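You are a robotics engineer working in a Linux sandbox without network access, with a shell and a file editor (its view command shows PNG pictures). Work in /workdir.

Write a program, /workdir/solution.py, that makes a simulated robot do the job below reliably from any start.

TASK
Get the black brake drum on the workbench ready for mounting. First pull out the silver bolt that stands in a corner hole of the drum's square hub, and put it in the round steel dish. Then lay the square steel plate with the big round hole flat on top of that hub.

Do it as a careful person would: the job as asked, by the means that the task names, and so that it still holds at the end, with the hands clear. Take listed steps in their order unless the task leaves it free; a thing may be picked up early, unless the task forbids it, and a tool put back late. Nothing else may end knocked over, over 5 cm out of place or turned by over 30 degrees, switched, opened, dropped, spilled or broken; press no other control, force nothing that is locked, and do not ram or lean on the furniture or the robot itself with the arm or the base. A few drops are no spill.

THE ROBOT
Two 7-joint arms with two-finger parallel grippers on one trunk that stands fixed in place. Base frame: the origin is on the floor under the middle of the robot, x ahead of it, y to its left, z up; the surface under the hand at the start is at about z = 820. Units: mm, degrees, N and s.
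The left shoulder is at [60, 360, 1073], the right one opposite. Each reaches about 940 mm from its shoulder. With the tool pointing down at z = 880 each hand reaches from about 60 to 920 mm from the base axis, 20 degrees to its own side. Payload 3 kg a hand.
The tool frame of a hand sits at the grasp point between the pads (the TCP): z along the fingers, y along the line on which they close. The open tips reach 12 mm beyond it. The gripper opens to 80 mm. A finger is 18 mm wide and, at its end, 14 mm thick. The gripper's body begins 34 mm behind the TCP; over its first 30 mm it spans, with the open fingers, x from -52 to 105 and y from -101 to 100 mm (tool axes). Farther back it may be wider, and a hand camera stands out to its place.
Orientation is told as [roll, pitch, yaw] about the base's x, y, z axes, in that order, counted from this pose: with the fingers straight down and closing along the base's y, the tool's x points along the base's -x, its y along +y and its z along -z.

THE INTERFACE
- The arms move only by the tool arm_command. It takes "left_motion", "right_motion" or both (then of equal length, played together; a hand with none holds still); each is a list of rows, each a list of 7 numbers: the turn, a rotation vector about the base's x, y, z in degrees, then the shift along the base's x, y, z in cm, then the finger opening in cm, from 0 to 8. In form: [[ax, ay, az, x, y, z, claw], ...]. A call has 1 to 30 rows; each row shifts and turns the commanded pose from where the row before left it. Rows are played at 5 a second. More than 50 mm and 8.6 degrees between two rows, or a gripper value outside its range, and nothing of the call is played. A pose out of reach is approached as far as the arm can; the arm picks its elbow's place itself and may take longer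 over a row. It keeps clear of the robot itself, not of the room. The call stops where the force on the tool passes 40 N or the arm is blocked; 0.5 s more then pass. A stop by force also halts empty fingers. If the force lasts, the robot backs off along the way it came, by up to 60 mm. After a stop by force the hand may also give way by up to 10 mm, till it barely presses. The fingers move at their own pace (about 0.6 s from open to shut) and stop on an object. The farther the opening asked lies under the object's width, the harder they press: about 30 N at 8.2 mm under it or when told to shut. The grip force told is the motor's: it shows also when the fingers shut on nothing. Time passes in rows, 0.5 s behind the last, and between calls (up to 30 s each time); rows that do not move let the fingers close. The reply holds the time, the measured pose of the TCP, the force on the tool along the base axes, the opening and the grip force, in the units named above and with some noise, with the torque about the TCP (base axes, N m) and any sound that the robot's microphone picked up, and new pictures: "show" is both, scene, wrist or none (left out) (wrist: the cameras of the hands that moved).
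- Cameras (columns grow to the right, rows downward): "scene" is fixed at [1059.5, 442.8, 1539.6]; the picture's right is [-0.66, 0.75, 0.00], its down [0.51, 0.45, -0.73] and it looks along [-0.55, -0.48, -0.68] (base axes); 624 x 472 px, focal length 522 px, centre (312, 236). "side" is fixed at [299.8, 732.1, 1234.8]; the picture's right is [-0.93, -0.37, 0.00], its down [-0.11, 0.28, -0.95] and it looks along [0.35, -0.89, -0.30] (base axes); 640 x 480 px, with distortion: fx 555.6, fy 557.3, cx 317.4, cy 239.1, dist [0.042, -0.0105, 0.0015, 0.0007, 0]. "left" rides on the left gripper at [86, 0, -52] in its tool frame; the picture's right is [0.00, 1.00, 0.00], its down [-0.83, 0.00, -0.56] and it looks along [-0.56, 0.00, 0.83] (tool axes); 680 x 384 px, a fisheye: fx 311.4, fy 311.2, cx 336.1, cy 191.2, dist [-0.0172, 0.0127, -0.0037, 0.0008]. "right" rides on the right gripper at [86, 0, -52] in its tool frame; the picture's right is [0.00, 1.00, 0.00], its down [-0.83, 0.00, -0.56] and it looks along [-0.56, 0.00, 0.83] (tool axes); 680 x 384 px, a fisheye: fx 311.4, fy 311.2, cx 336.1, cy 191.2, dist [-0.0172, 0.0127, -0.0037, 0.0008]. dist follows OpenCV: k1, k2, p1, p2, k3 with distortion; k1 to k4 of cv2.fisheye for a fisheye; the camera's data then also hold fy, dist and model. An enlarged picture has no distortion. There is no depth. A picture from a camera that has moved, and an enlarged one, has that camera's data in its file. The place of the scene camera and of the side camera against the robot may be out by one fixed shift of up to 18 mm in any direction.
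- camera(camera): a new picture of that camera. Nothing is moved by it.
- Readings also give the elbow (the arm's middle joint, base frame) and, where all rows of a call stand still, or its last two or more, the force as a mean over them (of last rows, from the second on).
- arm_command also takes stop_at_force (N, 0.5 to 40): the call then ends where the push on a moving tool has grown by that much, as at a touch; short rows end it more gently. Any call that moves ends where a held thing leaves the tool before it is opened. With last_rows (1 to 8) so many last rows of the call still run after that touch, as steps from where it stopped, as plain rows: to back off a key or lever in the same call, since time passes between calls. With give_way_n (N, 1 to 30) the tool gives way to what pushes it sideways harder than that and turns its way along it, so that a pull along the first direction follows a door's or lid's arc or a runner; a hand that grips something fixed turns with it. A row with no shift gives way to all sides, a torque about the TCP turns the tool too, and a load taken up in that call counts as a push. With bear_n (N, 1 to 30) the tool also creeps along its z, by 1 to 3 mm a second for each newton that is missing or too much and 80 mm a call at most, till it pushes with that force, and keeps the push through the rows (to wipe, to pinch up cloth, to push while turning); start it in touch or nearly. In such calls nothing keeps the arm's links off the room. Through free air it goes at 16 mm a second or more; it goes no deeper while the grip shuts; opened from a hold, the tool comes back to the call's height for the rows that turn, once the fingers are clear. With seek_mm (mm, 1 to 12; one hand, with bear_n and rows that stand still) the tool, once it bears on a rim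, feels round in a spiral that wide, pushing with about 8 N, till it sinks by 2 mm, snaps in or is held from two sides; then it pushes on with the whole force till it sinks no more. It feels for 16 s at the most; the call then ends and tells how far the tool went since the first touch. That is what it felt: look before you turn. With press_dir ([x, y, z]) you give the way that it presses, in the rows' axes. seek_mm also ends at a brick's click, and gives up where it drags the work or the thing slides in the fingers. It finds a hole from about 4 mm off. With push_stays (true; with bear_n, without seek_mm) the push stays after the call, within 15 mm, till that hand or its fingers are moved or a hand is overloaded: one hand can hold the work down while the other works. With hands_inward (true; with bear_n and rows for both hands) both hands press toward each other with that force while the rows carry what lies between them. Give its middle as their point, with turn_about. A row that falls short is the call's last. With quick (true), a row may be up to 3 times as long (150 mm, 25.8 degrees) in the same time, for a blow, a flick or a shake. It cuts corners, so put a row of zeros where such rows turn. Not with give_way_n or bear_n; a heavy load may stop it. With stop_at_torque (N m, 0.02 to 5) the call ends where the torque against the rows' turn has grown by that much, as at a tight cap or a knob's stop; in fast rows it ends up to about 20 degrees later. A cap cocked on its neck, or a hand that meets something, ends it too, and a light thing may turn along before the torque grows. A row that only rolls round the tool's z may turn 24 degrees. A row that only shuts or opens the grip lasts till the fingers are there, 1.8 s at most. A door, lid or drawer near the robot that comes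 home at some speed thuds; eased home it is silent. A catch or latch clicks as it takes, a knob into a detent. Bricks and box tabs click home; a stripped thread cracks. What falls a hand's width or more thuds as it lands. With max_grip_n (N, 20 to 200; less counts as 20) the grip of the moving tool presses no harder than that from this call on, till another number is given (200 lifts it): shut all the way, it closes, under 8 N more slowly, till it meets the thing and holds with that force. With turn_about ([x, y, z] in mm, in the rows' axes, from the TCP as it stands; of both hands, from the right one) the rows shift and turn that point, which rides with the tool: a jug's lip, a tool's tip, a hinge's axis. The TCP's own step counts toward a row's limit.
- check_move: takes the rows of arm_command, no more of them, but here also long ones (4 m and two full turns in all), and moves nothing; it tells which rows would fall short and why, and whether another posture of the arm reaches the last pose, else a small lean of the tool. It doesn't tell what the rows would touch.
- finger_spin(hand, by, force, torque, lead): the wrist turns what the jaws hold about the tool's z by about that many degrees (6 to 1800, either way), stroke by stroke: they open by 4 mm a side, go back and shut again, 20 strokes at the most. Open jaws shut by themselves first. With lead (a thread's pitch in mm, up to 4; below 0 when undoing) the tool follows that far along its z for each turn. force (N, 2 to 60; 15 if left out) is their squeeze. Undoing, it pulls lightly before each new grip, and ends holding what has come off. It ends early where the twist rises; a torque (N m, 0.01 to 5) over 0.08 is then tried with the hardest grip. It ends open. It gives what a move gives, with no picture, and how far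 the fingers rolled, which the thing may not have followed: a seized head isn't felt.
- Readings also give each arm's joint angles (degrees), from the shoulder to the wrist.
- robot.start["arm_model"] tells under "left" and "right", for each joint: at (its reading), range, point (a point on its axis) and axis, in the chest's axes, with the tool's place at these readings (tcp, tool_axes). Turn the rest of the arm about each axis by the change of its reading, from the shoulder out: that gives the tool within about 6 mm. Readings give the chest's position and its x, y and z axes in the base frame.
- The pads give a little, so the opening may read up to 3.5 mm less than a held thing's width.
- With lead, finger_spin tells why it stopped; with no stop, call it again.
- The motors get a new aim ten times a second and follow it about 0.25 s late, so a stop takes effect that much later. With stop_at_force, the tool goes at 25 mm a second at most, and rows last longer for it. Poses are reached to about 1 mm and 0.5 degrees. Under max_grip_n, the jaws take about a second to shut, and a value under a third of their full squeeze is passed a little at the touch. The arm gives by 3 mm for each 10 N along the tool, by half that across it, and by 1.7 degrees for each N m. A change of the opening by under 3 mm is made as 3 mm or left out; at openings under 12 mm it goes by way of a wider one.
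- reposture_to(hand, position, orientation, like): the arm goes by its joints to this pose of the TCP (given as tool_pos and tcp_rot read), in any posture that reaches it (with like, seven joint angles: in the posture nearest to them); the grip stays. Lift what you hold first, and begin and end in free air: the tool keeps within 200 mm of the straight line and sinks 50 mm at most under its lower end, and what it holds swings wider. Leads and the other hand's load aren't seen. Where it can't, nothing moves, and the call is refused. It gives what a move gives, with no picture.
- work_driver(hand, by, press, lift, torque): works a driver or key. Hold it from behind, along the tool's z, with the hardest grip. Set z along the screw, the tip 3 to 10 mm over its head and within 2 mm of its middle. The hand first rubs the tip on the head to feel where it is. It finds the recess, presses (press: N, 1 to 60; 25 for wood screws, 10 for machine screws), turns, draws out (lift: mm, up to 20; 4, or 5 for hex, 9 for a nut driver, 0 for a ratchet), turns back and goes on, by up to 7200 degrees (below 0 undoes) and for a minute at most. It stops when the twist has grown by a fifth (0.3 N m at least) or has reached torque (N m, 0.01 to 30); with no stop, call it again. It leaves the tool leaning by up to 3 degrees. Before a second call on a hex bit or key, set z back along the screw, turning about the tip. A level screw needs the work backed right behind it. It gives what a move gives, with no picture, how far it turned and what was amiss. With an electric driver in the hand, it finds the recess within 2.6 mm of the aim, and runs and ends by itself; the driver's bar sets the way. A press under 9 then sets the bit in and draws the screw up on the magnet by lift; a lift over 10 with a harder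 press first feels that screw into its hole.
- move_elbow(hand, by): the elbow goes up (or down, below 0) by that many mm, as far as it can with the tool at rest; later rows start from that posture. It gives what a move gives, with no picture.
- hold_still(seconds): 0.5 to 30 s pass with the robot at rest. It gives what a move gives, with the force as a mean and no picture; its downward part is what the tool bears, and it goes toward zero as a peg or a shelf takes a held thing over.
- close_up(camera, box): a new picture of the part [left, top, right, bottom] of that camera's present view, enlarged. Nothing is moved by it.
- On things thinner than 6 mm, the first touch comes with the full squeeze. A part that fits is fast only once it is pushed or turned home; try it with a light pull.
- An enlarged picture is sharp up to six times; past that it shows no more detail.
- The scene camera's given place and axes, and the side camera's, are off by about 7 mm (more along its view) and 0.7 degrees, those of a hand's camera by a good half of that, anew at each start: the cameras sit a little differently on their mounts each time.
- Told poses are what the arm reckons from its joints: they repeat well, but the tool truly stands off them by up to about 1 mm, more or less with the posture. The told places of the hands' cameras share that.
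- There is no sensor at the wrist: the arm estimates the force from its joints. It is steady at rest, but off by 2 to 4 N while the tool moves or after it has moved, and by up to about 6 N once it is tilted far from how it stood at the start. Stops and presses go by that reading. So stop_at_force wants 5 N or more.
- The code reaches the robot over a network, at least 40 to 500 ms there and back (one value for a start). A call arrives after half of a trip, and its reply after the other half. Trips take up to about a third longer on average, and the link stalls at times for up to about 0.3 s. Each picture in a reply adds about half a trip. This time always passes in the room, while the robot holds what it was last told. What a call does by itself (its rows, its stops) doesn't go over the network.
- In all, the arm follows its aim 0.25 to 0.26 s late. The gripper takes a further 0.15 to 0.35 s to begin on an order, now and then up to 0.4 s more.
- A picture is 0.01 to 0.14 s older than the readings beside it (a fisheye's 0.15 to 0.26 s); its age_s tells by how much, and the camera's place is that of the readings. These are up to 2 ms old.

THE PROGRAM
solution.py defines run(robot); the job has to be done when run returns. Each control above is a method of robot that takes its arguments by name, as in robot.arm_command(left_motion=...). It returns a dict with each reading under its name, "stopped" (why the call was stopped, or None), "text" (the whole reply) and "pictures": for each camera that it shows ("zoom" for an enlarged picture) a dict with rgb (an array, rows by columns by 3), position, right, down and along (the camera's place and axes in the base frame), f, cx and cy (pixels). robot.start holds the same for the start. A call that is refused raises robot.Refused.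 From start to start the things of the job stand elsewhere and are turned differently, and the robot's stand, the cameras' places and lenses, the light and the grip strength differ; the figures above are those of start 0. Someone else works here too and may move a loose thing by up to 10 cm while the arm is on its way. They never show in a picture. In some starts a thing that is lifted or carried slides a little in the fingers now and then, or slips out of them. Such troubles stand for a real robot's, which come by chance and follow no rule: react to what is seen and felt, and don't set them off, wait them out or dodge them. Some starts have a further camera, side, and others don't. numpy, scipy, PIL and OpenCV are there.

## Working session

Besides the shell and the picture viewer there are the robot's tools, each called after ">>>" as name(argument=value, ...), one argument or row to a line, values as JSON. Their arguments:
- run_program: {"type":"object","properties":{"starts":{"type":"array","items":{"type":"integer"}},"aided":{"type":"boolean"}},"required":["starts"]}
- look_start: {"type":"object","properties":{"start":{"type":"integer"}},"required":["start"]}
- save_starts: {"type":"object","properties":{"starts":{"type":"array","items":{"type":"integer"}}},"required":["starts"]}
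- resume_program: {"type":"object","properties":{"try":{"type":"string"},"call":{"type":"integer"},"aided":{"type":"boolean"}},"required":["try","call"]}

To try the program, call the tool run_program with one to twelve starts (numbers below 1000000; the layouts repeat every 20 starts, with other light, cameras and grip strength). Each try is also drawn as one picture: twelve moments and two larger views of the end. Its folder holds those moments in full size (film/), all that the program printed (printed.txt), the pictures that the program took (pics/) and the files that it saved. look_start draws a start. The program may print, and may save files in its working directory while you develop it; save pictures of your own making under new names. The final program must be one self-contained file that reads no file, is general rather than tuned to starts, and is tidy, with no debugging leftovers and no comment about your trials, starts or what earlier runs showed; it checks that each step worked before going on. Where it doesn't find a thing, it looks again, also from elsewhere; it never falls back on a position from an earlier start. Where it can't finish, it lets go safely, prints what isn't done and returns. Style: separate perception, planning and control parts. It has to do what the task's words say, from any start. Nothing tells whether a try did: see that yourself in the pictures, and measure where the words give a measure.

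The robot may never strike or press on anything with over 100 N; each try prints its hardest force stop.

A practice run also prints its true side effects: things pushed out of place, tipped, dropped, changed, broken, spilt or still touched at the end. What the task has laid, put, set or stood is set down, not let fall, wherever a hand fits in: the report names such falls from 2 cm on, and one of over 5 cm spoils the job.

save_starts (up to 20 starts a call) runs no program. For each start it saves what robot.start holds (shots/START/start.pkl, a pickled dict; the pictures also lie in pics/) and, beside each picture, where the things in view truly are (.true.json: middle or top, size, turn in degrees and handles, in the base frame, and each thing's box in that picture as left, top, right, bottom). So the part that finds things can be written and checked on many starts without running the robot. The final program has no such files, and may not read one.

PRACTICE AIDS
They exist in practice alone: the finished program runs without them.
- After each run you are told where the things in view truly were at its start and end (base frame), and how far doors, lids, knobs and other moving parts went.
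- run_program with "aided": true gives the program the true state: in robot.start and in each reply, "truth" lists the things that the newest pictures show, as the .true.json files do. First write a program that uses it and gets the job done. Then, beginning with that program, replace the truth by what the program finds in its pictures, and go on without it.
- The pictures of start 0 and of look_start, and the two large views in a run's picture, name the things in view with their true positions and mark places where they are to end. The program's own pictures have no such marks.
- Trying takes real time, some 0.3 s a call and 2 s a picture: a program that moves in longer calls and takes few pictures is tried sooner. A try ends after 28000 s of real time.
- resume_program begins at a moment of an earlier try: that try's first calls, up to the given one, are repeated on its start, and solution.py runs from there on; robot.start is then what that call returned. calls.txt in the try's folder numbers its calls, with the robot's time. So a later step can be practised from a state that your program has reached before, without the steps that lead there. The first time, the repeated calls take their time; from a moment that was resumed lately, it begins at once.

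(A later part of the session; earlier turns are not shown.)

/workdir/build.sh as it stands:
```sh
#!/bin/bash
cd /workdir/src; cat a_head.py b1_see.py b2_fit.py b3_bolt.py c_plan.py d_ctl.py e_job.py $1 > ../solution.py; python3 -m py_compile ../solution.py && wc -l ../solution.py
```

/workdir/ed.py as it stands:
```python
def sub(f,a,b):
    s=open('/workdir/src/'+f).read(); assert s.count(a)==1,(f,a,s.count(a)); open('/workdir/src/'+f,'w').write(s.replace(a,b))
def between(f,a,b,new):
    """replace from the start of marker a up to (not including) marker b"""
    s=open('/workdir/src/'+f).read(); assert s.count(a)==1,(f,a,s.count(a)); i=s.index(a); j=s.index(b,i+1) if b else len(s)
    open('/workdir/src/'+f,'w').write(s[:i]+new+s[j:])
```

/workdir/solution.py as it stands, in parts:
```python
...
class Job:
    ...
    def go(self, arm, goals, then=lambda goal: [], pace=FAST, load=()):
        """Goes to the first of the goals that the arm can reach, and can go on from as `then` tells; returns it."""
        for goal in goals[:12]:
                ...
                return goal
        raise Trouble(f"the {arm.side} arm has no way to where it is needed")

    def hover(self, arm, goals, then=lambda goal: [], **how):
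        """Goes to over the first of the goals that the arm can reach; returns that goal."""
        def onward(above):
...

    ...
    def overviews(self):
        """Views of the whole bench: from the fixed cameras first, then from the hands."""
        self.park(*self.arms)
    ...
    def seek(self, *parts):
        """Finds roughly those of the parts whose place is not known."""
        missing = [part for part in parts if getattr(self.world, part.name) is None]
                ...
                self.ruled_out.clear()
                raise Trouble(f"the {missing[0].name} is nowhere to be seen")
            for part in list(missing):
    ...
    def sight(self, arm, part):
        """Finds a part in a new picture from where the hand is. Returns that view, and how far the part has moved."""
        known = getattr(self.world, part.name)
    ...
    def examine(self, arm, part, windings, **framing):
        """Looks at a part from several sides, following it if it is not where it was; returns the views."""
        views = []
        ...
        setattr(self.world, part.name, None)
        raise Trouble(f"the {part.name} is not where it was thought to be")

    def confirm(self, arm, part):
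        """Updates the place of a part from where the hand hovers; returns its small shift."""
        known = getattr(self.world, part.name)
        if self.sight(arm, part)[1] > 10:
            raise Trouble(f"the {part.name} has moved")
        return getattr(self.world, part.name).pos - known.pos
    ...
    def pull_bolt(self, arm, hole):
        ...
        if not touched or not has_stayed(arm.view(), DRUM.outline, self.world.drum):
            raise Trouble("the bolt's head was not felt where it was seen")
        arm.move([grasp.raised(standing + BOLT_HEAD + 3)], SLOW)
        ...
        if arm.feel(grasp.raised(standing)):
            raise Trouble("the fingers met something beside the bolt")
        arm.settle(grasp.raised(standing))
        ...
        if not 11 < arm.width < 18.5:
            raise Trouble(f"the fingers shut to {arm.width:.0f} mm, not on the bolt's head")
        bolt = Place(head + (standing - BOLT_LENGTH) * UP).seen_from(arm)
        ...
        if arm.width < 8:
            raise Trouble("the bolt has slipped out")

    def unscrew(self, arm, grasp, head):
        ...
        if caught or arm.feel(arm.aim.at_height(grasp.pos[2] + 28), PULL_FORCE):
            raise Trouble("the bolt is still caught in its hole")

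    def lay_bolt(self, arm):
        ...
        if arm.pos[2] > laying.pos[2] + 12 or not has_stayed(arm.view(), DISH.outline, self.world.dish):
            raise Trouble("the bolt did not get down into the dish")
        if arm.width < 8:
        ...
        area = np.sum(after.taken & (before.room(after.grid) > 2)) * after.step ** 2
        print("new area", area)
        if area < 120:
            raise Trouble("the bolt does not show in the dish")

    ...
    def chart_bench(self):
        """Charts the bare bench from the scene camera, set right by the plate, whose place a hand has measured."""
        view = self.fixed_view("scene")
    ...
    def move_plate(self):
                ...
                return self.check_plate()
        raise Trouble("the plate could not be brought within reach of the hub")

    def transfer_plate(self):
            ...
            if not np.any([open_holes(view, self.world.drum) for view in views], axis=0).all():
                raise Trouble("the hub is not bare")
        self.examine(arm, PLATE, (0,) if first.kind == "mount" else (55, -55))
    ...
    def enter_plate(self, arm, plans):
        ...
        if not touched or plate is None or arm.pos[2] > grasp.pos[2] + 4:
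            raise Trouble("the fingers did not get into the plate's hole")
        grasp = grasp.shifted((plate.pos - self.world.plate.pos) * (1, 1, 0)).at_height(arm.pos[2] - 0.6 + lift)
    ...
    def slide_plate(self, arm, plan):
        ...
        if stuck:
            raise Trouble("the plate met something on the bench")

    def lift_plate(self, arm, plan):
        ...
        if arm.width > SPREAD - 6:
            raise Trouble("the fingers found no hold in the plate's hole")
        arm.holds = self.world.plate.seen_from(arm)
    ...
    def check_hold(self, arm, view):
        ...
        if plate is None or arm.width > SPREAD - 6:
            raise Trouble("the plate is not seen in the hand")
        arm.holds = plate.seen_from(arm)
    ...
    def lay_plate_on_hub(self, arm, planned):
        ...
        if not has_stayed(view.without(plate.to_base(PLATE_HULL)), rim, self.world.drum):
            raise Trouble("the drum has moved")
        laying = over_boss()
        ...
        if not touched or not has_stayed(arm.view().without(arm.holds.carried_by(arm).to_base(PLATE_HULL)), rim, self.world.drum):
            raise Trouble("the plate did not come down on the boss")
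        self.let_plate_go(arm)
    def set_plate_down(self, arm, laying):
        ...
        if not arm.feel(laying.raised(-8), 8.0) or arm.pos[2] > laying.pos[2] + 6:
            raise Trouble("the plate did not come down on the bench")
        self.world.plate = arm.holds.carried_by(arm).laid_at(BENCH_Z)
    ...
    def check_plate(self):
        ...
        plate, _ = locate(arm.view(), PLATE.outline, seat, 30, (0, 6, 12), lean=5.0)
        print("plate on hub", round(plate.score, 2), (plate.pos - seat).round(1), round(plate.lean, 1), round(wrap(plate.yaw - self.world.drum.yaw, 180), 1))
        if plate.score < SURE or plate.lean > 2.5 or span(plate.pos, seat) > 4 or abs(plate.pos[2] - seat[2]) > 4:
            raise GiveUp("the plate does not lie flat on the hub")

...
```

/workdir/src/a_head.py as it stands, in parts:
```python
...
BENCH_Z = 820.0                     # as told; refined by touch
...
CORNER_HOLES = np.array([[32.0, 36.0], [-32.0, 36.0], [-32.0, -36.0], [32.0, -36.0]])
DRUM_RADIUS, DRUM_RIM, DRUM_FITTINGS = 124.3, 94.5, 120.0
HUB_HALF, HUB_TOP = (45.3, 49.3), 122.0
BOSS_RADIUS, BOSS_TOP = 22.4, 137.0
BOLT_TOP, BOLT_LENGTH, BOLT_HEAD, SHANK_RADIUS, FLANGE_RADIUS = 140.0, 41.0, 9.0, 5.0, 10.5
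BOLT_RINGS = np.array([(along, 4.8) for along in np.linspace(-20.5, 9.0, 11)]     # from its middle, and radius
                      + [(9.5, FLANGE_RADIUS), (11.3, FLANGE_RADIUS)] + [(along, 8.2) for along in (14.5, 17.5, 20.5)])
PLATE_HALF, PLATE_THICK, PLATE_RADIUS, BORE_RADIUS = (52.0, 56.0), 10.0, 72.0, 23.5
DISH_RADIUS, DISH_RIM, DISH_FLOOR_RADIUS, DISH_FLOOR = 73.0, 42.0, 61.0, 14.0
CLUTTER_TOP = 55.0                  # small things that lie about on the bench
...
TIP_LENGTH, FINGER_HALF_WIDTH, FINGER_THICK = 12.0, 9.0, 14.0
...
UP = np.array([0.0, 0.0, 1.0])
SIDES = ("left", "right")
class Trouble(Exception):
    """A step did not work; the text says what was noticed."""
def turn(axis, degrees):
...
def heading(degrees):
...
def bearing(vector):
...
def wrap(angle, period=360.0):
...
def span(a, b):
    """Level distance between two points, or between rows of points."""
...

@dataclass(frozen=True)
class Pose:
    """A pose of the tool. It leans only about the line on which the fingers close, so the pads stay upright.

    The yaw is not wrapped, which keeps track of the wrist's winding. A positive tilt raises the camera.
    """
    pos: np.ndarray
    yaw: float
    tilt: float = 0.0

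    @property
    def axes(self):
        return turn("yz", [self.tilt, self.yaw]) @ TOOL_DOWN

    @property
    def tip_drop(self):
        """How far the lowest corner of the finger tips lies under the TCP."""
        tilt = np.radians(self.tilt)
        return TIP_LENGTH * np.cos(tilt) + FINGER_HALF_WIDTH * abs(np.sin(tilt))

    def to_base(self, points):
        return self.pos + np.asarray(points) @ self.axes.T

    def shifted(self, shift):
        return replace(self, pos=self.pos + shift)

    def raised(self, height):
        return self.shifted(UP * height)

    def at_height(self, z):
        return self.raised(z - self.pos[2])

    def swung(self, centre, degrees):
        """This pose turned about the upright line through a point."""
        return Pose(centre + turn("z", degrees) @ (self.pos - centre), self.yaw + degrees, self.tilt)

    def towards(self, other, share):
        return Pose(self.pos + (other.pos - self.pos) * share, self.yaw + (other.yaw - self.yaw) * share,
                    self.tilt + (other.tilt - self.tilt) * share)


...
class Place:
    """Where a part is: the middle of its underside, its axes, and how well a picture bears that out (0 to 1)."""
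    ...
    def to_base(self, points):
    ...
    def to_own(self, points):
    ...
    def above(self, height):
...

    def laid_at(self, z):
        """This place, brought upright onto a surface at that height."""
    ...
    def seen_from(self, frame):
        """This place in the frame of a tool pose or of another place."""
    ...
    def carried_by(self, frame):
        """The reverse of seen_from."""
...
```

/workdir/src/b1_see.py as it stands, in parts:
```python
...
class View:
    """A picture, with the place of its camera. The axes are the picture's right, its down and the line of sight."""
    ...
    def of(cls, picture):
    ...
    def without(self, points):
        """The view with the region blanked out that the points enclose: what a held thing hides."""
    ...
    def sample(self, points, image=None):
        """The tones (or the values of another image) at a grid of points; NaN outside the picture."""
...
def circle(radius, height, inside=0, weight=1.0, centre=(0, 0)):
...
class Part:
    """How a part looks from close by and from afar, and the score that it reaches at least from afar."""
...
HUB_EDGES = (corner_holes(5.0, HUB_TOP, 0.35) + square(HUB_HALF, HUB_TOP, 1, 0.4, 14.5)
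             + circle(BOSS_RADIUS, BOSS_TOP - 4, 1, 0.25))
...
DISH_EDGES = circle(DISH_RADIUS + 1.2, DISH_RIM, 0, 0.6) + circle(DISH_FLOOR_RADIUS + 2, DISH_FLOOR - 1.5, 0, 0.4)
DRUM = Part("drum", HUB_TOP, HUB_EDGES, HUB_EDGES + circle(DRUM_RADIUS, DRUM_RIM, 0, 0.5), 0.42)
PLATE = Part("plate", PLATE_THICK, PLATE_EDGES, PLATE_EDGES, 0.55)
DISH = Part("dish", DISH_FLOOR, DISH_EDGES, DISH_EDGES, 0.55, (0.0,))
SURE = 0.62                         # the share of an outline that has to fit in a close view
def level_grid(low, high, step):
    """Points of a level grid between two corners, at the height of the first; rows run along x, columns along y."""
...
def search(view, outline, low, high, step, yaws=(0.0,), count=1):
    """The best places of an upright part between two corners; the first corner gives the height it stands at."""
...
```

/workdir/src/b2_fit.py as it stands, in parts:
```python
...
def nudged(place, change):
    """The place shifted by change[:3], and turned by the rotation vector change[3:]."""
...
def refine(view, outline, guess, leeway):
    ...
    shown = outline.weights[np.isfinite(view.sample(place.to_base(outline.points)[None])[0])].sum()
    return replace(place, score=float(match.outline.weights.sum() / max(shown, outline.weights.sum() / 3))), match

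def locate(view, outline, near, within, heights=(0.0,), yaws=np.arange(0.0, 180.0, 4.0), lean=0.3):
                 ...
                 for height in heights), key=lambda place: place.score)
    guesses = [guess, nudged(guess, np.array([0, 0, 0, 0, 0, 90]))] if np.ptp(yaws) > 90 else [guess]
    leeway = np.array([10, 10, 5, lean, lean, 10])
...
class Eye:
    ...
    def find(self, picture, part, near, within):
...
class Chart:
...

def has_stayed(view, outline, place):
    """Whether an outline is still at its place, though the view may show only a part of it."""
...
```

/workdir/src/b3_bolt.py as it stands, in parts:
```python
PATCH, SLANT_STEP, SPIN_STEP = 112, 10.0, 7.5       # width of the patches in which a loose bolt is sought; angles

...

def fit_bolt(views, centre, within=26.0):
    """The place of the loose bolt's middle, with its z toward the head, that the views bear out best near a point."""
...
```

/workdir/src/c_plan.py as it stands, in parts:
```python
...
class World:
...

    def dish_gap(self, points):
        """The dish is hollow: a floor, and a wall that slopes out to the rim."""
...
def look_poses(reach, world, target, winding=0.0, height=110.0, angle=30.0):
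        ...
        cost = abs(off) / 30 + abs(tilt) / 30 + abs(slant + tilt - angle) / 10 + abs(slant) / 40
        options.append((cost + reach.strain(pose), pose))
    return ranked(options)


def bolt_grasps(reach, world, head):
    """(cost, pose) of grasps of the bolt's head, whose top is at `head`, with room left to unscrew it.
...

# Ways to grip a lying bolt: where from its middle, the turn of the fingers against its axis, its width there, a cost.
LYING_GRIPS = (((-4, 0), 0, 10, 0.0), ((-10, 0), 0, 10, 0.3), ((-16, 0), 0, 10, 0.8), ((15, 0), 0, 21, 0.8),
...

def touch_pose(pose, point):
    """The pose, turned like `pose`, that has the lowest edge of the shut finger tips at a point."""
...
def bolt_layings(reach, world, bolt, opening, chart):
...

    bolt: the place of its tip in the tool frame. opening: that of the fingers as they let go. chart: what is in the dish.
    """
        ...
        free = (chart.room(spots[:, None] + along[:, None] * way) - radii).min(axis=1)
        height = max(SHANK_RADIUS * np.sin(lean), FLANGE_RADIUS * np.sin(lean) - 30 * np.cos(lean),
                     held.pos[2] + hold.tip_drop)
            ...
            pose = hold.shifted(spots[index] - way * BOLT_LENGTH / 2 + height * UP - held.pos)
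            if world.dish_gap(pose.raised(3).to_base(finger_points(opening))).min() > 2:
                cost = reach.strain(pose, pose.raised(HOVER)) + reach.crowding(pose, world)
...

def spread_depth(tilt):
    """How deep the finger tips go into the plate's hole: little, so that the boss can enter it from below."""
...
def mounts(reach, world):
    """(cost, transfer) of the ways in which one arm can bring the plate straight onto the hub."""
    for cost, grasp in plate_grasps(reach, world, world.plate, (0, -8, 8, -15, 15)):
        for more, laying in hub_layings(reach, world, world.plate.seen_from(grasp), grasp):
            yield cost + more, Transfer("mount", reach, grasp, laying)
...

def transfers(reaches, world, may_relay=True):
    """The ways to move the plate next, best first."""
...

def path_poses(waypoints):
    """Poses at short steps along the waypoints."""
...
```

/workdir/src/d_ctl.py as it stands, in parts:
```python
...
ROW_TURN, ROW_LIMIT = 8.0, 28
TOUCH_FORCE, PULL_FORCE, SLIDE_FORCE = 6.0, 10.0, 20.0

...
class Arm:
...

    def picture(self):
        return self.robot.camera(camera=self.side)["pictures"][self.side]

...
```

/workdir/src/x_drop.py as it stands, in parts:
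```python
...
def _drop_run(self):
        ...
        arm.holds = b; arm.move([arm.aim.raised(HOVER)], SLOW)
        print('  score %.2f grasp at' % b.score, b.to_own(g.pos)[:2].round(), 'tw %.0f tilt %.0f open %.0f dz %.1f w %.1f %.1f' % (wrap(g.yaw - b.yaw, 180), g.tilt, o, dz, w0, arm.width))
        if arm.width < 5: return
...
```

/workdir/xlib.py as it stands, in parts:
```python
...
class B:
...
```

```bash
cd /workdir && python3 - <<'E'
from ed import *
# perception
sub('b2_fit.py',"max(shown, outline.weights.sum() / 3))","max(shown, 0.75 * outline.weights.sum()))")
between('b2_fit.py','def has_stayed(',None,'''def has_stayed(view, rim, place):
    """Whether a round part is still at its place, though the view may show only a piece of its rim."""
    corner = np.array([110.0, 110.0, 0.0])
    return span(search(view, rim, place.pos - corner, place.pos + corner, 2.0)[0].pos, place.pos) < 8


def by_label(views, drum):
    """The drum's place, turned so that its white label lies toward its -y. That tells where its fittings stand."""
    spots = drum.to_base([[(x, y, DRUM_RIM) for x in range(-20, 21, 4)] for y in (-80, 80)])
    near, far = np.nan_to_num([view.sample(spots) for view in views]).mean(axis=2).max(axis=0)
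    return drum if near > far else drum.turned(180)


''')
sub('b1_see.py','''DRUM = Part("drum", HUB_TOP, HUB_EDGES, HUB_EDGES + circle(DRUM_RADIUS, DRUM_RIM, 0, 0.5), 0.42)''',
'''DRUM_EDGE = circle(DRUM_RADIUS, DRUM_RIM, 0, 0.5)
DRUM = Part("drum", HUB_TOP, HUB_EDGES, HUB_EDGES + DRUM_EDGE, 0.42)''')
sub('b2_fit.py',"[guess, nudged(guess, np.array([0, 0, 0, 0, 0, 90]))]","[guess, guess.turned(90)]")
sub('a_head.py','''    def laid_at(self, z):''','''    def turned(self, degrees):
        return replace(self, axes=turn("z", degrees) @ self.axes)

    def laid_at(self, z):''')
s=open('src/b3_bolt.py').read()
open('src/b3_bolt.py','w').write('''def changed_spots(pairs, grid, count=4):
    """The points of the grid, best first, at which pairs of earlier and later views differ by a bolt-sized blob."""
    total = 0
    for before, after in pairs:
        old, new = before.sample(grid), after.sample(grid)
        seen = ndimage.binary_erosion(np.isfinite(old + new), iterations=3)
        old, new = np.nan_to_num(old), np.nan_to_num(new)
        new -= ndimage.gaussian_filter((new - old) * seen, 15)
        change = np.maximum(new - ndimage.maximum_filter(old, 2), ndimage.minimum_filter(old, 2) - new)
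        total += np.clip(change - 0.04, 0, 0.2) * seen
    blobs = ndimage.gaussian_filter(total, 4) - ndimage.gaussian_filter(total, 16)
    spots = []
    for _ in range(count):
        spots.append(grid[np.unravel_index(np.argmax(blobs), blobs.shape)])
        blobs[span(grid, spots[-1]) < 40] = -1
    return spots


'''+s.replace("within=26.0","within=16.0"))
# planning
sub('c_plan.py','''    def dish_gap(self''','''    def relief(self, centre):
        """A grid round a point, at the height that the middle of a loose bolt would have at each place."""
        grid = level_grid(np.append(centre[:2] - 450, BENCH_Z + 10), centre + 450, 1.5)
        for place, radius, height in ((self.dish, DISH_FLOOR_RADIUS, DISH_FLOOR), (self.drum, DRUM_RADIUS, DRUM_RIM),
                                      (self.drum, max(HUB_HALF) + 6, HUB_TOP)):
            grid[span(grid, place.pos) < radius, 2] = BENCH_Z + height + 10
        return grid

    def dish_gap(self''')
sub('c_plan.py','''        options.append((cost + reach.strain(pose), pose))
    return ranked(options)


def bolt_grasps''','''        hidden = world.gap(target - np.linspace(0.1, 0.7, 13)[:, None] * sight, 0, DRUM_IN_DETAIL) < 0
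        options.append((cost + reach.strain(pose) + 4 * hidden, pose))
    return ranked(options)


def bolt_grasps''')
between('c_plan.py','# Ways to grip a lying bolt','def touch_pose(','''@dataclass(frozen=True)
class Grasp(Pose):
    """A pose of the tool, and the opening with which the fingers come down to it."""
    opening: float = 0.0


def bolt_between_pads(bolt, pose):
    """How pads at that pose would meet a loose bolt: a cost, the height of the touch, and its span along their line."""
    local = bolt.seen_from(pose)
    way = local.axes[:, 2]
    along, radius = BOLT_RINGS.T
    x, y, _ = (local.pos + along[:, None] * way).T
    ahead, aside = (radius * np.sqrt(max(1 - part ** 2, 0)) for part in way[:2])
    on_pads, near = abs(x) < FINGER_HALF_WIDTH - 2, abs(x) - ahead < FINGER_HALF_WIDTH + 2
    if not on_pads.any():
        return np.inf, 0.0, (0.0, 0.0)
    ring = np.argmax(on_pads * (radius - abs(x) / 20))
    cost = min(3 * abs(way[1]), 13 - 12 * abs(way[1])) + abs(x[ring]) / 8 + abs(along[ring]) / 25
    cost += 0.5 * (radius[near].max() > radius[ring])
    return cost, bolt.above(along[ring])[2], ((y - aside)[near].min(), (y + aside)[near].max())


def loose_grasps(reach, world, bolt):
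    """(cost, grasp) of the ways to take a bolt that lies, leans or stands somewhere, best across its shank."""
    yaws = reach.yaws(bolt.pos, 15) + wrap(bearing(bolt.axes[:, 2]) - reach.direction(bolt.pos), 15)
    for yaw, tilt, ahead in itertools.product(yaws, (0, -12, 12, -22, 25, 40), (-22, -16, -10, -5, 0, 5, 10, 16, 22)):
        pose = Pose(bolt.pos + heading(yaw) * (ahead + 5 * np.sin(np.radians(tilt))), yaw, tilt).raised(5)
        cost, z, (low, high) = bolt_between_pads(bolt, pose)
        pose = pose.at_height(z + pose.tip_drop)
        cost += abs(tilt) / 20 + reach.strain(pose, pose.raised(HOVER))
        if np.isinf(cost) or np.isinf(reach.crowding(pose, world, 0.0, DRUM_IN_DETAIL)):
            continue
        for depth, (left, right) in itertools.product((8, 5, 3), ((9, 9), (3, 9), (9, 3), (3, 3))):
            grasp = Grasp(pose.to_base((0, (low - left + high + right) / 2, 0)) - depth * UP, yaw, tilt,
                          high - low + left + right)
            fingers = grasp.to_base(finger_points(grasp.opening))
            if world.gap(np.vstack([fingers + lift * UP for lift in (3, 13, 23, 33)]), 0, DRUM_IN_DETAIL) > 1.5:
                tight = (8 - depth) / 5 + (18 - left - right) / 12
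                yield cost + tight + reach.crowding(grasp, world, 2.5, DRUM_IN_DETAIL), grasp
                break


''')
sub('c_plan.py',"bolt: the place of its tip in the tool frame. opening: that of the fingers as they let go. chart: what is in the dish.",
"bolt: its place in the tool frame. opening: that of the fingers as they let go. chart: what lies in the dish.")
between('c_plan.py',"        height = max(SHANK_RADIUS","            if world.dish_gap(pose.raised(3)",'''        lowest = min(held.pos[2] + (BOLT_RINGS @ (np.cos(lean), -np.sin(lean))).min(), -hold.tip_drop)
        tip = np.append(held.above(-BOLT_LENGTH / 2)[:2], lowest)
        for index in np.argsort(-free)[:6]:
            pose = hold.shifted(spots[index] - way * BOLT_LENGTH / 2 - tip)
''')
sub('a_head.py',"BOLT_TOP, BOLT_LENGTH, BOLT_HEAD, SHANK_RADIUS, FLANGE_RADIUS = 140.0, 41.0, 9.0, 5.0, 10.5","BOLT_TOP, BOLT_LENGTH, BOLT_HEAD, FLANGE_RADIUS = 140.0, 41.0, 9.0, 10.5")
sub('c_plan.py','''def transfers(reaches, world, may_relay=True):''','''def drags(reach, world):
    """(cost, transfer) of the ways to draw the plate away from the drum with the finger tips pressed on its rim."""
    plate = world.plate
    out = bearing(plate.pos - world.drum.pos)
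    spots = [(sx * x, sy * y, PLATE_THICK) for x, y in ((38, 0), (0, 40), (40, 20), (18, 44), (42, 46))
             for sx, sy in itertools.product((1, -1), repeat=2)]
    for spot, yaw, tilt in itertools.product(plate.to_base(np.unique(spots, axis=0)), reach.yaws(plate.pos, 10),
                                             (0, -12, -20, 20, 35)):
        off = wrap(bearing(spot - plate.pos) - out)
        grasp = touch_pose(Pose(spot, yaw, tilt), spot)
        laying = grasp.shifted(heading(out + off / 2) * (DRUM_RADIUS + 95 - span(plate.pos, world.drum.pos)))
        cost = abs(off) / 30 + abs(tilt) / 15 + reach.strain(grasp, laying, grasp.raised(HOVER))
        if abs(off) < 75 and np.isfinite(cost):
            yield cost + reach.crowding(grasp, world, 4.0) + reach.crowding(laying, world), Transfer("drag", reach, grasp, laying)


def transfers(reaches, world, may_relay=True):''')
sub('c_plan.py','''    return ranked(options)


def path_poses''','''    if may_relay and span(world.plate.pos, world.drum.pos) < DRUM_RADIUS + 70:
        options += [(cost + 8, transfer) for reach in reaches for cost, transfer in drags(reach, world)]
    return ranked(options)


def path_poses''')
sub('c_plan.py','''    for cost, grasp in plate_grasps(reach, world, world.plate, (0, -8, 8, -15, 15)):
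        for more''','''    if block_gap(world.drum.to_own(world.plate.to_base(PLATE_HULL)), DRUM_BODY).min() < 3:
        return
    for cost, grasp in plate_grasps(reach, world, world.plate, (0, -8, 8, -15, 15)):
        for more''')
sub('d_ctl.py','''    def picture(self):''','''    def rise(self, height=HOVER):
        self.move([self.aim.raised(height)], SLOW)

    def picture(self):''')
E
cat > src/e_job.py <<'E'
class Cell:
    """The robot at its bench: it gets the arms about, and keeps what is known of the things up to date."""

    def __init__(self, robot):
        self.robot = robot
        self.arms = [Arm(robot, side) for side in SIDES]
        self.world = World()
        self.ruled_out = []         # (part, place) where a close look did not show that part

    def go(self, arm, goals, then=lambda goal: [], load=()):
        """Goes to the first of the goals that the arm can reach, and can go on from as `then` tells; returns it."""
        for goal in goals[:12]:
            waypoints = route(arm.reach, self.world, arm.aim, goal, load)
            if arm.can_pass(waypoints + then(goal)):
                arm.move(waypoints, arm.pace)
                return goal
        raise Trouble(f"the {arm.side} arm has no way to where it is needed")

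    def hover(self, arm, goals, then=lambda goal: [], load=()):
        """Goes to over the first of the goals that the arm can reach; returns that goal."""
        def onward(above):
            return [above.raised(-HOVER), *then(above.raised(-HOVER))]

        return self.go(arm, [goal.raised(HOVER) for goal in goals], onward, load).raised(-HOVER)

    def park(self, *arms):
        for arm in arms:
            if span(arm.aim.pos, arm.reach.rest().pos) > 10:
                self.go(arm, [arm.reach.rest()])

    def engage(self, arm):
        self.park(*(other for other in self.arms if other is not arm))

    def fixed_view(self, camera="scene"):
        self.park(*self.arms)
        return View.of(self.robot.camera(camera=camera)["pictures"][camera])

    def overviews(self):
        """Views of the whole bench: from the fixed cameras first, then from the hands."""
        for camera in ("scene", "side"):
            if camera in self.robot.start["pictures"]:
                yield self.fixed_view(camera)
        for arm in self.arms:
            self.engage(arm)
            for pose in arm.reach.lookouts():
                self.go(arm, [pose])
                yield arm.view()

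    def seek(self, *parts):
        """Finds roughly those of the parts whose place is not known."""
        missing = [part for part in parts if getattr(self.world, part.name) is None]
        views = self.overviews()
        while missing:
            view = next(views, None)
            if view is None:
                self.ruled_out.clear()
                raise Trouble(f"the {missing[0].name} is nowhere to be seen")
            for part in list(missing):
                avoided = [place for other, place in self.ruled_out if other is part]
                avoided += [self.world.drum] if self.world.drum is not None else []
                for place in rough_places(view, part, BENCH_Z):
                    if all(span(place.pos, other.pos) > 60 for other in avoided):
                        setattr(self.world, part.name, place)
                        missing.remove(part)
                        break

    def sight(self, arm, part):
        """Finds a part in a new picture from where the hand is. Returns that view, and how far the part has moved."""
        known = getattr(self.world, part.name)
        picture = arm.picture()
        place = arm.eye.find(picture, part, known.pos, 130)
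        if place is None:
            return None, np.inf
        place = place.turned(180) if abs(wrap(place.yaw - known.yaw)) > 90 else place
        setattr(self.world, part.name, place)
        return arm.eye.view(picture), span(place.pos, known.pos) + abs(wrap(place.yaw - known.yaw))

    def examine(self, arm, part, windings, **framing):
        """Looks at a part from several sides, following it if it is not where it was; returns the views."""
        views = []
        for winding in (*windings, windings[0], -windings[0] + 30):
            known = getattr(self.world, part.name)
            self.go(arm, look_poses(arm.reach, self.world, known.above(part.top), winding, **framing))
            view, shift = self.sight(arm, part)
            views = [*views, view] if shift < 25 else [view] if shift < 60 else []
            if len(views) == len(windings):
                return views
        if views:
            return views
        self.ruled_out.append((part, known))
        setattr(self.world, part.name, None)
        raise Trouble(f"the {part.name} is not where it was thought to be")

    def confirm(self, arm, part):
        """Updates the place of a part from where the hand hovers; returns its small shift."""
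        known = getattr(self.world, part.name)
        if self.sight(arm, part)[1] > 10:
            raise Trouble(f"the {part.name} has moved")
        return getattr(self.world, part.name).pos - known.pos

    def filled_holes(self, arm):
        """Looks at the drum, and tells which corner holes of its hub are not seen to be empty."""
        views = self.examine(arm, DRUM, (55, -55))
        return CORNER_HOLES[~np.any([open_holes(view, self.world.drum) for view in views], axis=0)]


# ======================================================================================
# The job
# ======================================================================================

ATTEMPTS = 8


class BoltStep:
    """Brings the bolt from its hole in the hub into the dish."""
    goal = "the bolt is not in the dish"

    def __init__(self, cell):
        self.cell, self.world = cell, cell.world
        self.arm = None
        self.survey = []            # (pose of the hand or None, view), from while the bolt stood in its hole
        self.loosened = False

    def attempt(self):
        self.cell.seek(DRUM, DISH)
        self.arm = self.arm or min(self.cell.arms, key=lambda arm: max(
            span(arm.reach.shoulder, self.world.drum.pos) + 30, span(arm.reach.shoulder, self.world.dish.pos)))
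        self.cell.engage(self.arm)
        if not self.arm.holds:
            self.arm.grip(80)
            if self.loosened:
                self.retrieve()
            else:
                self.take_from_hub()
        self.lay_in_dish()

    def take_from_hub(self):
        scene = self.cell.fixed_view()
        holes = self.cell.filled_holes(self.arm)
        if len(holes) != 1:
            raise Trouble(f"{len(holes)} holes of the hub look filled")
        head = self.world.drum.to_base((*holes[0], BOLT_TOP))
        self.take_survey(scene, head)
        self.pull(head)

    def take_survey(self, scene, head):
        """Keeps pictures of the drum and of the way to the dish, so that a dropped bolt would show as a change."""
        arm, world = self.arm, self.world
        way = world.dish.pos - world.drum.pos
        between = world.drum.pos + way / 2 + 30 * heading(bearing(way))
        views = [(None, scene)]
        for target, winding, height in ((world.drum.above(HUB_TOP), -55, 180), (world.drum.above(HUB_TOP), 55, 180),
                                        (between, 70, 240), (between, -70, 240)):
            pose = self.cell.go(arm, look_poses(arm.reach, world, target, winding, height, 24))
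            views.append((pose, arm.view()))
        world.drum = by_label([view for _, view in views[1:]], world.drum)
        standing = head + box_points((-11, 11), (-11, 11), (2, HUB_TOP - BOLT_TOP))
        self.survey = [(pose, view.without(standing) if pose else view) for pose, view in views]

    def pull(self, head):
        """Draws the bolt out of its hole; `head` is the place of its top."""
        arm, world = self.arm, self.world
        on_drum = world.drum.to_own(head)
        arm.grip(0)
        grasp = self.cell.hover(arm, ranked(bolt_grasps(arm.reach, world, head)),
                                lambda grasp: [grasp.raised(THREAD_START).swung(head, UNSCREW).raised(HOVER)])
        self.cell.confirm(arm, DRUM)
        grasp, head = grasp.shifted(world.drum.to_base(on_drum) - head), world.drum.to_base(on_drum)

        touch = touch_pose(grasp, head)
        arm.move([touch.raised(25)], SLOW)
        touched = arm.feel(touch.raised(-6))
        standing = arm.pos[2] - touch.pos[2]
        if not touched or not has_stayed(arm.view(), DRUM.rough_outline, world.drum):
            raise Trouble("the bolt's head was not felt where it was seen")
        arm.move([grasp.raised(standing + BOLT_HEAD + 3)], SLOW)
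        arm.grip(BOLT_OPENING)
        if arm.feel(grasp.raised(standing)):
            raise Trouble("the fingers met something beside the bolt")
        arm.settle(grasp.raised(standing))
        arm.grip(0)
        if not 11 < arm.width < 18.5:
            raise Trouble(f"the fingers shut to {arm.width:.0f} mm, not on the bolt's head")
        bolt = Place(head + (standing - BOLT_LENGTH / 2) * UP).seen_from(arm)
        self.loosened = True
        self.unscrew(grasp, head)
        self.lift(bolt, grasp.pos[2] + HOVER)

    def unscrew(self, grasp, head):
        """Draws the bolt up with a light pull, turning it anticlockwise where its thread catches."""
        def stage(lift, twist):
            return grasp.raised(lift).swung(head, twist)

        arm = self.arm
        caught = arm.feel(stage(THREAD_START + 6, UNSCREW * 2 / 3), PULL_FORCE, 1.0)
        while caught and arm.aim.yaw < grasp.yaw + UNSCREW - 1:
            twist = min(arm.aim.yaw - grasp.yaw + 20, UNSCREW)
            arm.move([stage(arm.aim.pos[2] - grasp.pos[2], twist)], SLOW)
            caught = arm.feel(stage(THREAD_START + 6, twist), PULL_FORCE, 1.0)
        if caught or arm.feel(arm.aim.at_height(grasp.pos[2] + 28), PULL_FORCE):
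            raise Trouble("the bolt is still caught in its hole")

    def lift(self, bolt, z):
        self.arm.holds = bolt
        self.arm.move([self.arm.aim.at_height(z)], SLOW)
        self.check_hold()

    def check_hold(self):
        if self.arm.width < EMPTY:
            raise Trouble("the bolt has slipped out")

    def retrieve(self):
        """Finds the bolt after it has left the hand, and takes it up again."""
        arm, world = self.arm, self.world
        self.cell.examine(arm, DISH, (0,), **DISH_FRAMING)
        heads = [world.drum.to_base((*hole, BOLT_TOP)) for hole in self.cell.filled_holes(arm)]
        for spot in itertools.chain((head - 12 * UP for head in heads), self.changed_spots()):
            bolt = self.inspect(spot)
            print("spot", spot.round(), "bolt", bolt.pos.round(), "lean %.0f score %.2f" % (bolt.lean, bolt.score))
            for head in heads:
                if np.linalg.norm(bolt.above(BOLT_LENGTH / 2) - head) < 5 and bolt.lean < 25:
                    return self.pull(head)
            if bolt.score > BOLT_SURE:
                return self.pick_up(bolt)
        raise Trouble("the dropped bolt is nowhere to be seen")

    def changed_spots(self):
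        """Takes the pictures of the survey once more, and tells where they differ."""
        pairs = []
        for pose, before in self.survey[::-1]:
            if pose:
                self.cell.go(self.arm, [pose])
            pairs.append((before, self.arm.view() if pose else self.cell.fixed_view()))
        yield from changed_spots(pairs, self.world.relief(self.world.drum.pos))

    def inspect(self, spot):
        """Looks closely at a spot from all sides, and fits the bolt to what is seen."""
        views = []
        for winding in np.linspace(*WINDING[self.arm.side], 9)[1::2]:
            self.cell.go(self.arm, look_poses(self.arm.reach, self.world, spot, winding, 90, 26))
            views.append(self.arm.view())
        return fit_bolt(views, spot)

    def pick_up(self, bolt):
        arm = self.arm
        grasp = self.cell.hover(arm, ranked(loose_grasps(arm.reach, self.world, bolt)))
        arm.grip(grasp.opening)
        arm.move([grasp.raised(32)], SLOW)
        if arm.feel(grasp.raised(-2)):
            arm.play([arm.aim.raised(1.5)])
        dz = arm.pos[2] - grasp.pos[2]
        arm.grip(0)
        print("grasp", bolt.seen_from(grasp).pos.round(), bolt.seen_from(grasp).axes[:, 2].round(1), "tilt %.0f open %.0f dz %.1f w %.1f" % (grasp.tilt, grasp.opening, dz, arm.width))
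        if arm.width < EMPTY:
            raise Trouble("the fingers missed the bolt")
        held = bolt.seen_from(arm)
        if arm.feel(arm.aim.shifted(12 * (bolt.axes[:, 2] if bolt.lean < 55 else UP)), PULL_FORCE):
            raise Trouble("what the fingers hold does not come up")
        self.lift(held, grasp.pos[2] + HOVER)

    def lay_in_dish(self):
        arm, world = self.arm, self.world
        view, = self.cell.examine(arm, DISH, (0,), **DISH_FRAMING)
        before = dish_chart(view, world.dish)
        laying = self.cell.hover(arm, bolt_layings(arm.reach, world, arm.holds, arm.width + RELEASE, before))
        laying = laying.shifted(self.cell.confirm(arm, DISH))
        arm.feel(laying.raised(-4))
        self.check_hold()
        if arm.pos[2] > laying.pos[2] + 14 or not has_stayed(arm.view(), DISH.outline, world.dish):
            raise Trouble("the bolt did not get down into the dish")
        self.let_go()
        arm.grip(80)
        view, = self.cell.examine(arm, DISH, (0,), **DISH_FRAMING)
        after = dish_chart(view, world.dish)
        area = np.sum(after.taken & (before.room(after.grid) > 2)) * after.step ** 2
        print("new area", area)
        if area < 120:
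            raise Trouble("the bolt does not show in the dish")

    def let_go(self):
        self.arm.holds = None
        self.arm.grip(self.arm.width + RELEASE)
        self.arm.rise()

    def recover(self):
        """Gets the hand clear after a trouble. It keeps the bolt if that is out of its hole."""
        arm = self.arm
        if arm is None:
            return
        if arm.width < EMPTY:
            arm.holds = None
        elif not arm.holds and arm.opening == 0:
            arm.grip(arm.width + RELEASE)
        if arm.pos[2] < BENCH_Z + 220:
            arm.rise()

    def give_up(self):
        """Sets a bolt that is still in the hand down on the bench, in front of the drum."""
        arm = self.arm
        if arm and arm.holds:
            self.cell.hover(arm, bench_layings(arm.reach, self.world))
            if arm.feel(arm.aim.at_height(BENCH_Z)):
                self.let_go()


class PlateStep:
    """Lays the plate on the hub."""
    goal = "the plate does not lie flat on the hub"

    def __init__(self, cell):
        self.cell, self.world = cell, cell.world
        self.arm = None
        self.pick_up = None         # the pose at which the held plate was taken
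        self.mounted = False

    def attempt(self):
        for _ in range(4):
            if self.mounted:
                return self.check()
            self.cell.seek(DRUM, PLATE)
            plan = self.choose()
            print(plan.kind, self.arm.side, round(plan.grasp.tilt))
            {"mount": self.mount, "lift": self.shift, "slide": self.slide, "drag": self.drag}[plan.kind](plan)
        raise Trouble("the plate could not be brought within reach of the hub")

    def chart_bench(self):
        """Charts the bare bench from the scene camera, set right by the plate, whose place a hand has measured."""
        view = self.cell.fixed_view()
        for place in rough_places(view, PLATE, BENCH_Z):
            if span(place.pos, self.world.plate.pos) < 70:
                chart = bench_chart(view, place)
                self.world.bench = Chart(chart.grid + self.world.plate.pos - place.pos, chart.taken)
                return

    def choose(self):
        """Plans the next move of the plate, looks at it with the arm that is to make it, and goes over it."""
        cell, world = self.cell, self.world
        self.chart_bench()
        reaches = [arm.reach for arm in cell.arms]
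        for arm in dict.fromkeys(cell.arms[reaches.index(reach)] for reach in handiest(reaches, world)):
            self.arm = arm
            cell.engage(arm)
            arm.grip(80)
            sees_drum = bool(ranked(mounts(arm.reach, world)))
            if sees_drum and len(cell.filled_holes(arm)):
                raise Trouble("the hub is not bare")
            cell.examine(arm, PLATE, (0,) if sees_drum else (55, -55))
            arm.grip(0)
            plans = [plan for plan in transfers(reaches, world) if plan.reach is arm.reach]
            for plan in [plan for plan in plans if sees_drum or plan.kind != "mount"][:15]:
                there = route(arm.reach, world, arm.aim, plan.grasp.raised(HOVER))
                lifted = plan.kind in ("mount", "lift")
                onward = route(arm.reach, world, there[-1], plan.laying.raised(OVER_BOSS)) if lifted else []
                if arm.can_pass([*there, plan.grasp, *onward, plan.laying]):
                    arm.move(there)
                    return replace(plan, grasp=plan.grasp.shifted(cell.confirm(arm, PLATE)))
        raise Trouble("neither arm has a way to move the plate")

    def enter(self, grasp):
        """Puts the shut fingers into the plate's hole, down to the bench. Returns the grasp, set right by what
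        was seen and felt."""
        arm, world = self.arm, self.world
        arm.move([grasp.raised(25)], SLOW)
        lift = PLATE_THICK - spread_depth(grasp.tilt)
        touched = arm.feel(grasp.raised(-lift - 8))
        plate = sight_held_plate(arm.view(), world.plate)
        if not touched or plate is None or arm.pos[2] > grasp.pos[2] + 4:
            raise Trouble("the fingers did not get into the plate's hole")
        grasp = grasp.shifted((plate.pos - world.plate.pos) * (1, 1, 0)).at_height(arm.pos[2] - 0.6 + lift)
        world.plate = plate.laid_at(BENCH_Z)
        return grasp

    def slide(self, plan):
        """Slides the plate along the bench, with the shut fingers in its hole."""
        arm = self.arm
        grasp = self.enter(plan.grasp).at_height(arm.pos[2] + 2)
        arm.move([grasp], SLOW)
        stuck = arm.feel(plan.laying.at_height(grasp.pos[2]), SLIDE_FORCE, 5.0)
        self.world.plate = replace(self.world.plate, pos=self.world.plate.pos + (arm.pos - grasp.pos) * (1, 1, 0))
        arm.move([arm.aim.shifted(4 * heading(bearing(grasp.pos - arm.pos)))], SLOW)
        arm.rise()
        if stuck:
            raise Trouble("the plate met something on the bench")

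    def drag(self, plan):
        """Draws the plate out from under the drum, with the finger tips pressed on it."""
        arm = self.arm
        arm.move([plan.grasp.raised(15)], SLOW)
        if not arm.feel(plan.grasp.raised(-5)):
            raise Trouble("the plate was not felt where it was seen")
        start, shift = arm.aim, (plan.laying.pos - plan.grasp.pos) * (1, 1, 0)
        arm.play([start.shifted(shift * share) for share in (0, 0, 0, 0, *np.linspace(0, 1, 22))],
                 bear_n=DRAG_FORCE, press_dir=[0, 0, -1])
        arm.aim = arm.measured(start.yaw)
        self.world.plate = replace(self.world.plate, pos=self.world.plate.pos + shift)
        arm.rise()

    def lift(self, plan):
        """Lifts the plate on the fingers, spread in its hole."""
        arm = self.arm
        self.pick_up = self.enter(plan.grasp)
        arm.settle(self.pick_up)
        arm.grip(SPREAD)
        if not self.has_hold():
            raise Trouble("the fingers found no hold in the plate's hole")
        arm.holds = self.world.plate.seen_from(arm)
        arm.rise()
        self.check_hold(arm.view())

    def has_hold(self):
        return self.arm.width < SPREAD - 6

    def check_hold(self, view):
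        """Sees how the plate hangs on the fingers, and returns the space that it takes up."""
        arm = self.arm
        plate = sight_held_plate(view, arm.holds.carried_by(arm))
        if plate is None or not self.has_hold():
            raise Trouble("the plate is not seen in the hand")
        arm.holds = plate.seen_from(arm)
        return plate.to_base(PLATE_HULL)

    def shift(self, plan):
        self.lift(plan)
        self.set_down(plan.laying)

    def set_down(self, laying):
        arm = self.arm
        self.cell.hover(arm, [laying], load=[arm.holds.to_base(PLATE_HULL)])
        if not arm.feel(laying.raised(-8), SEAT_FORCE) or arm.pos[2] > laying.pos[2] + 12:
            raise Trouble("the plate did not come down on the bench")
        self.world.plate = arm.holds.carried_by(arm).laid_at(BENCH_Z)
        self.let_go()

    def mount(self, plan):
        def over_boss():
            return min((pose for _, pose in hub_layings(arm.reach, world, arm.holds, arm.aim)),
                       key=lambda pose: abs(pose.yaw - plan.laying.yaw))

        def check_drum():
            view = arm.view()
            if not has_stayed(view.without(self.check_hold(view)), DRUM_EDGE, world.drum):
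                raise Trouble("the drum has moved")

        arm, world = self.arm, self.world
        self.lift(plan)
        self.cell.go(arm, [over_boss().raised(OVER_BOSS)], load=[arm.holds.to_base(PLATE_HULL)])
        check_drum()
        laying = over_boss()
        arm.settle(laying.raised(6))
        if not arm.feel(laying.raised(-14), SEAT_FORCE):
            raise Trouble("the plate did not come down on the boss")
        print("tips over boss %.1f sunk %.1f w %.1f" % (arm.pos[2] - arm.aim.tip_drop - self.world.drum.above(BOSS_TOP)[2], laying.pos[2] - arm.pos[2], arm.width))
        check_drum()
        self.let_go()
        self.mounted = True

    def let_go(self):
        arm = self.arm
        arm.holds = None
        arm.play([arm.aim.raised(1.5)])
        arm.grip(max(arm.width - 10, 12))
        arm.rise()

    def check(self):
        """Sees that the plate lies flat on the hub, round the boss."""
        arm, seat = self.arm, self.world.drum.above(HUB_TOP)
        arm.grip(80)
        self.cell.go(arm, look_poses(arm.reach, self.world, seat))
        plate, _ = locate(arm.view(), PLATE.outline, seat, 30, (0, 6, 12), lean=5.0)
        print("plate on hub", round(plate.score, 2), (plate.pos - seat).round(1), round(plate.lean, 1), round(wrap(plate.yaw - self.world.drum.yaw, 180), 1))
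        if plate.score < SURE or plate.lean > 2.5 or span(plate.pos, seat) > 4 or abs(plate.pos[2] - seat[2]) > 4:
            raise Trouble("the plate is not seen flat on the hub")

    def recover(self):
        """Gets the hand clear after a trouble. A plate that is still in it goes back to where it was taken."""
        arm = self.arm
        if arm is None:
            return
        if arm.holds and not self.has_hold():
            arm.holds = self.world.plate = None
        if arm.holds:
            self.set_down(self.pick_up)
        elif arm.pos[2] < BENCH_Z + 220:
            arm.rise()

    give_up = recover


def carry_out(step, refusal):
    """Tries a step until it has worked; if it will not, lets go safely. Tells whether it is done."""
    for action in (step.attempt, step.recover) * ATTEMPTS + (step.give_up,):
        try:
            action()
            if action == step.attempt:
                return True
        except (Trouble, refusal) as trouble:
            print(f"Trouble: {trouble}.")
    return False


def run(robot):
    cell = Cell(robot)
    steps = [BoltStep(cell), PlateStep(cell)]
    while steps and carry_out(steps[0], robot.Refused):
        steps.pop(0)
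    for step in steps:
        print(f"Not done: {step.goal}.")
    try:
        cell.park(*cell.arms)
    except (Trouble, robot.Refused) as trouble:
        print(f"The hands are not parked: {trouble}.")
E
python3 - <<'E'
from ed import *
sub('d_ctl.py',"TOUCH_FORCE, PULL_FORCE, SLIDE_FORCE = 6.0, 10.0, 20.0","TOUCH_FORCE, SEAT_FORCE, PULL_FORCE, DRAG_FORCE, SLIDE_FORCE = 6.0, 8.0, 10.0, 15.0, 20.0\nEMPTY, RELEASE = 4.0, 11.0          # shut fingers narrower than this hold nothing; how far they open to let go\nDISH_FRAMING = {\"height\": 135, \"angle\": 18}")
sub('b3_bolt.py',"PATCH, SLANT_STEP","BOLT_SURE = 0.25\nPATCH, SLANT_STEP")
sub('c_plan.py','''def spread_depth(''','''def bench_layings(reach, world):
    """Poses low over the bench, well clear of the drum and the dish, from which a small thing can be set down."""
    spots = [reach.shoulder * (1, 1, 0) + BENCH_Z * UP + distance * heading(swing)
             for distance, swing in itertools.product((450, 550), range(-40, 41, 20))]
    centre = (world.drum or world.dish).pos
    poses = [Pose(spot + CLUTTER_TOP * UP, reach.direction(spot)) for spot in spots]
    return ranked((span(pose.pos, centre) / 100 + reach.crowding(pose, world, 40), pose) for pose in poses)


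def spread_depth(''')
sub('c_plan.py','''def path_poses(''','''def handiest(reaches, world):
    """The arms' models in the order of how well they can move the plate."""
    return [transfer.reach for transfer in transfers(reaches, world)] + sorted(
        reaches, key=lambda reach: span(reach.shoulder, world.plate.pos))[:1]


def path_poses(''')
E
cat > src/x_dev.py <<'E'


import pickle, traceback, builtins
_real_run = run
_eyes = []
_eye_init = Eye.__init__
def _init(s): _eye_init(s); _eyes.append(s)
Eye.__init__ = _init
class _Proxy:
    def __init__(s, robot): s._r, s.log, s.Refused, s.start = robot, [], robot.Refused, robot.start; s.t=0; s.add('start', {}, robot.start)
    def add(s, name, kw, r):
        r = dict(r); s.t = r.get('time', s.t); r['mounts'] = dict(zip(SIDES, [e.state[:6].copy() for e in _eyes]))
        r['pictures'] = {c: {**p, 'rgb': cv2.imencode('.png', p['rgb'])[1]} for c, p in r.get('pictures', {}).items()}
        s.log.append((name, kw, r))
    def __getattr__(s, name):
        f = getattr(s._r, name)
        def call(**kw):
            try: r = f(**kw)
            except s.Refused as e: s.log.append((name, kw, 'REFUSED %s' % e)); builtins.print('REFUSED', name, e); raise
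            s.add(name, kw, r); return r
        return call
def run(robot):
    global print
    p = _Proxy(robot)
    print = lambda *a: builtins.print('[%d %.0fs]' % (len(p.log) - 1, p.t), *(str(x).replace('; the commanded pose is now the measured one', '').replace('. ', ' ') for x in a))
    try: _real_run(p)
    except Exception: builtins.print(traceback.format_exc()[-500:])
    finally: pickle.dump(p.log, open('log.pkl', 'wb'))
E
./build.sh x_dev.py
```

```text
1690 ../solution.py
```

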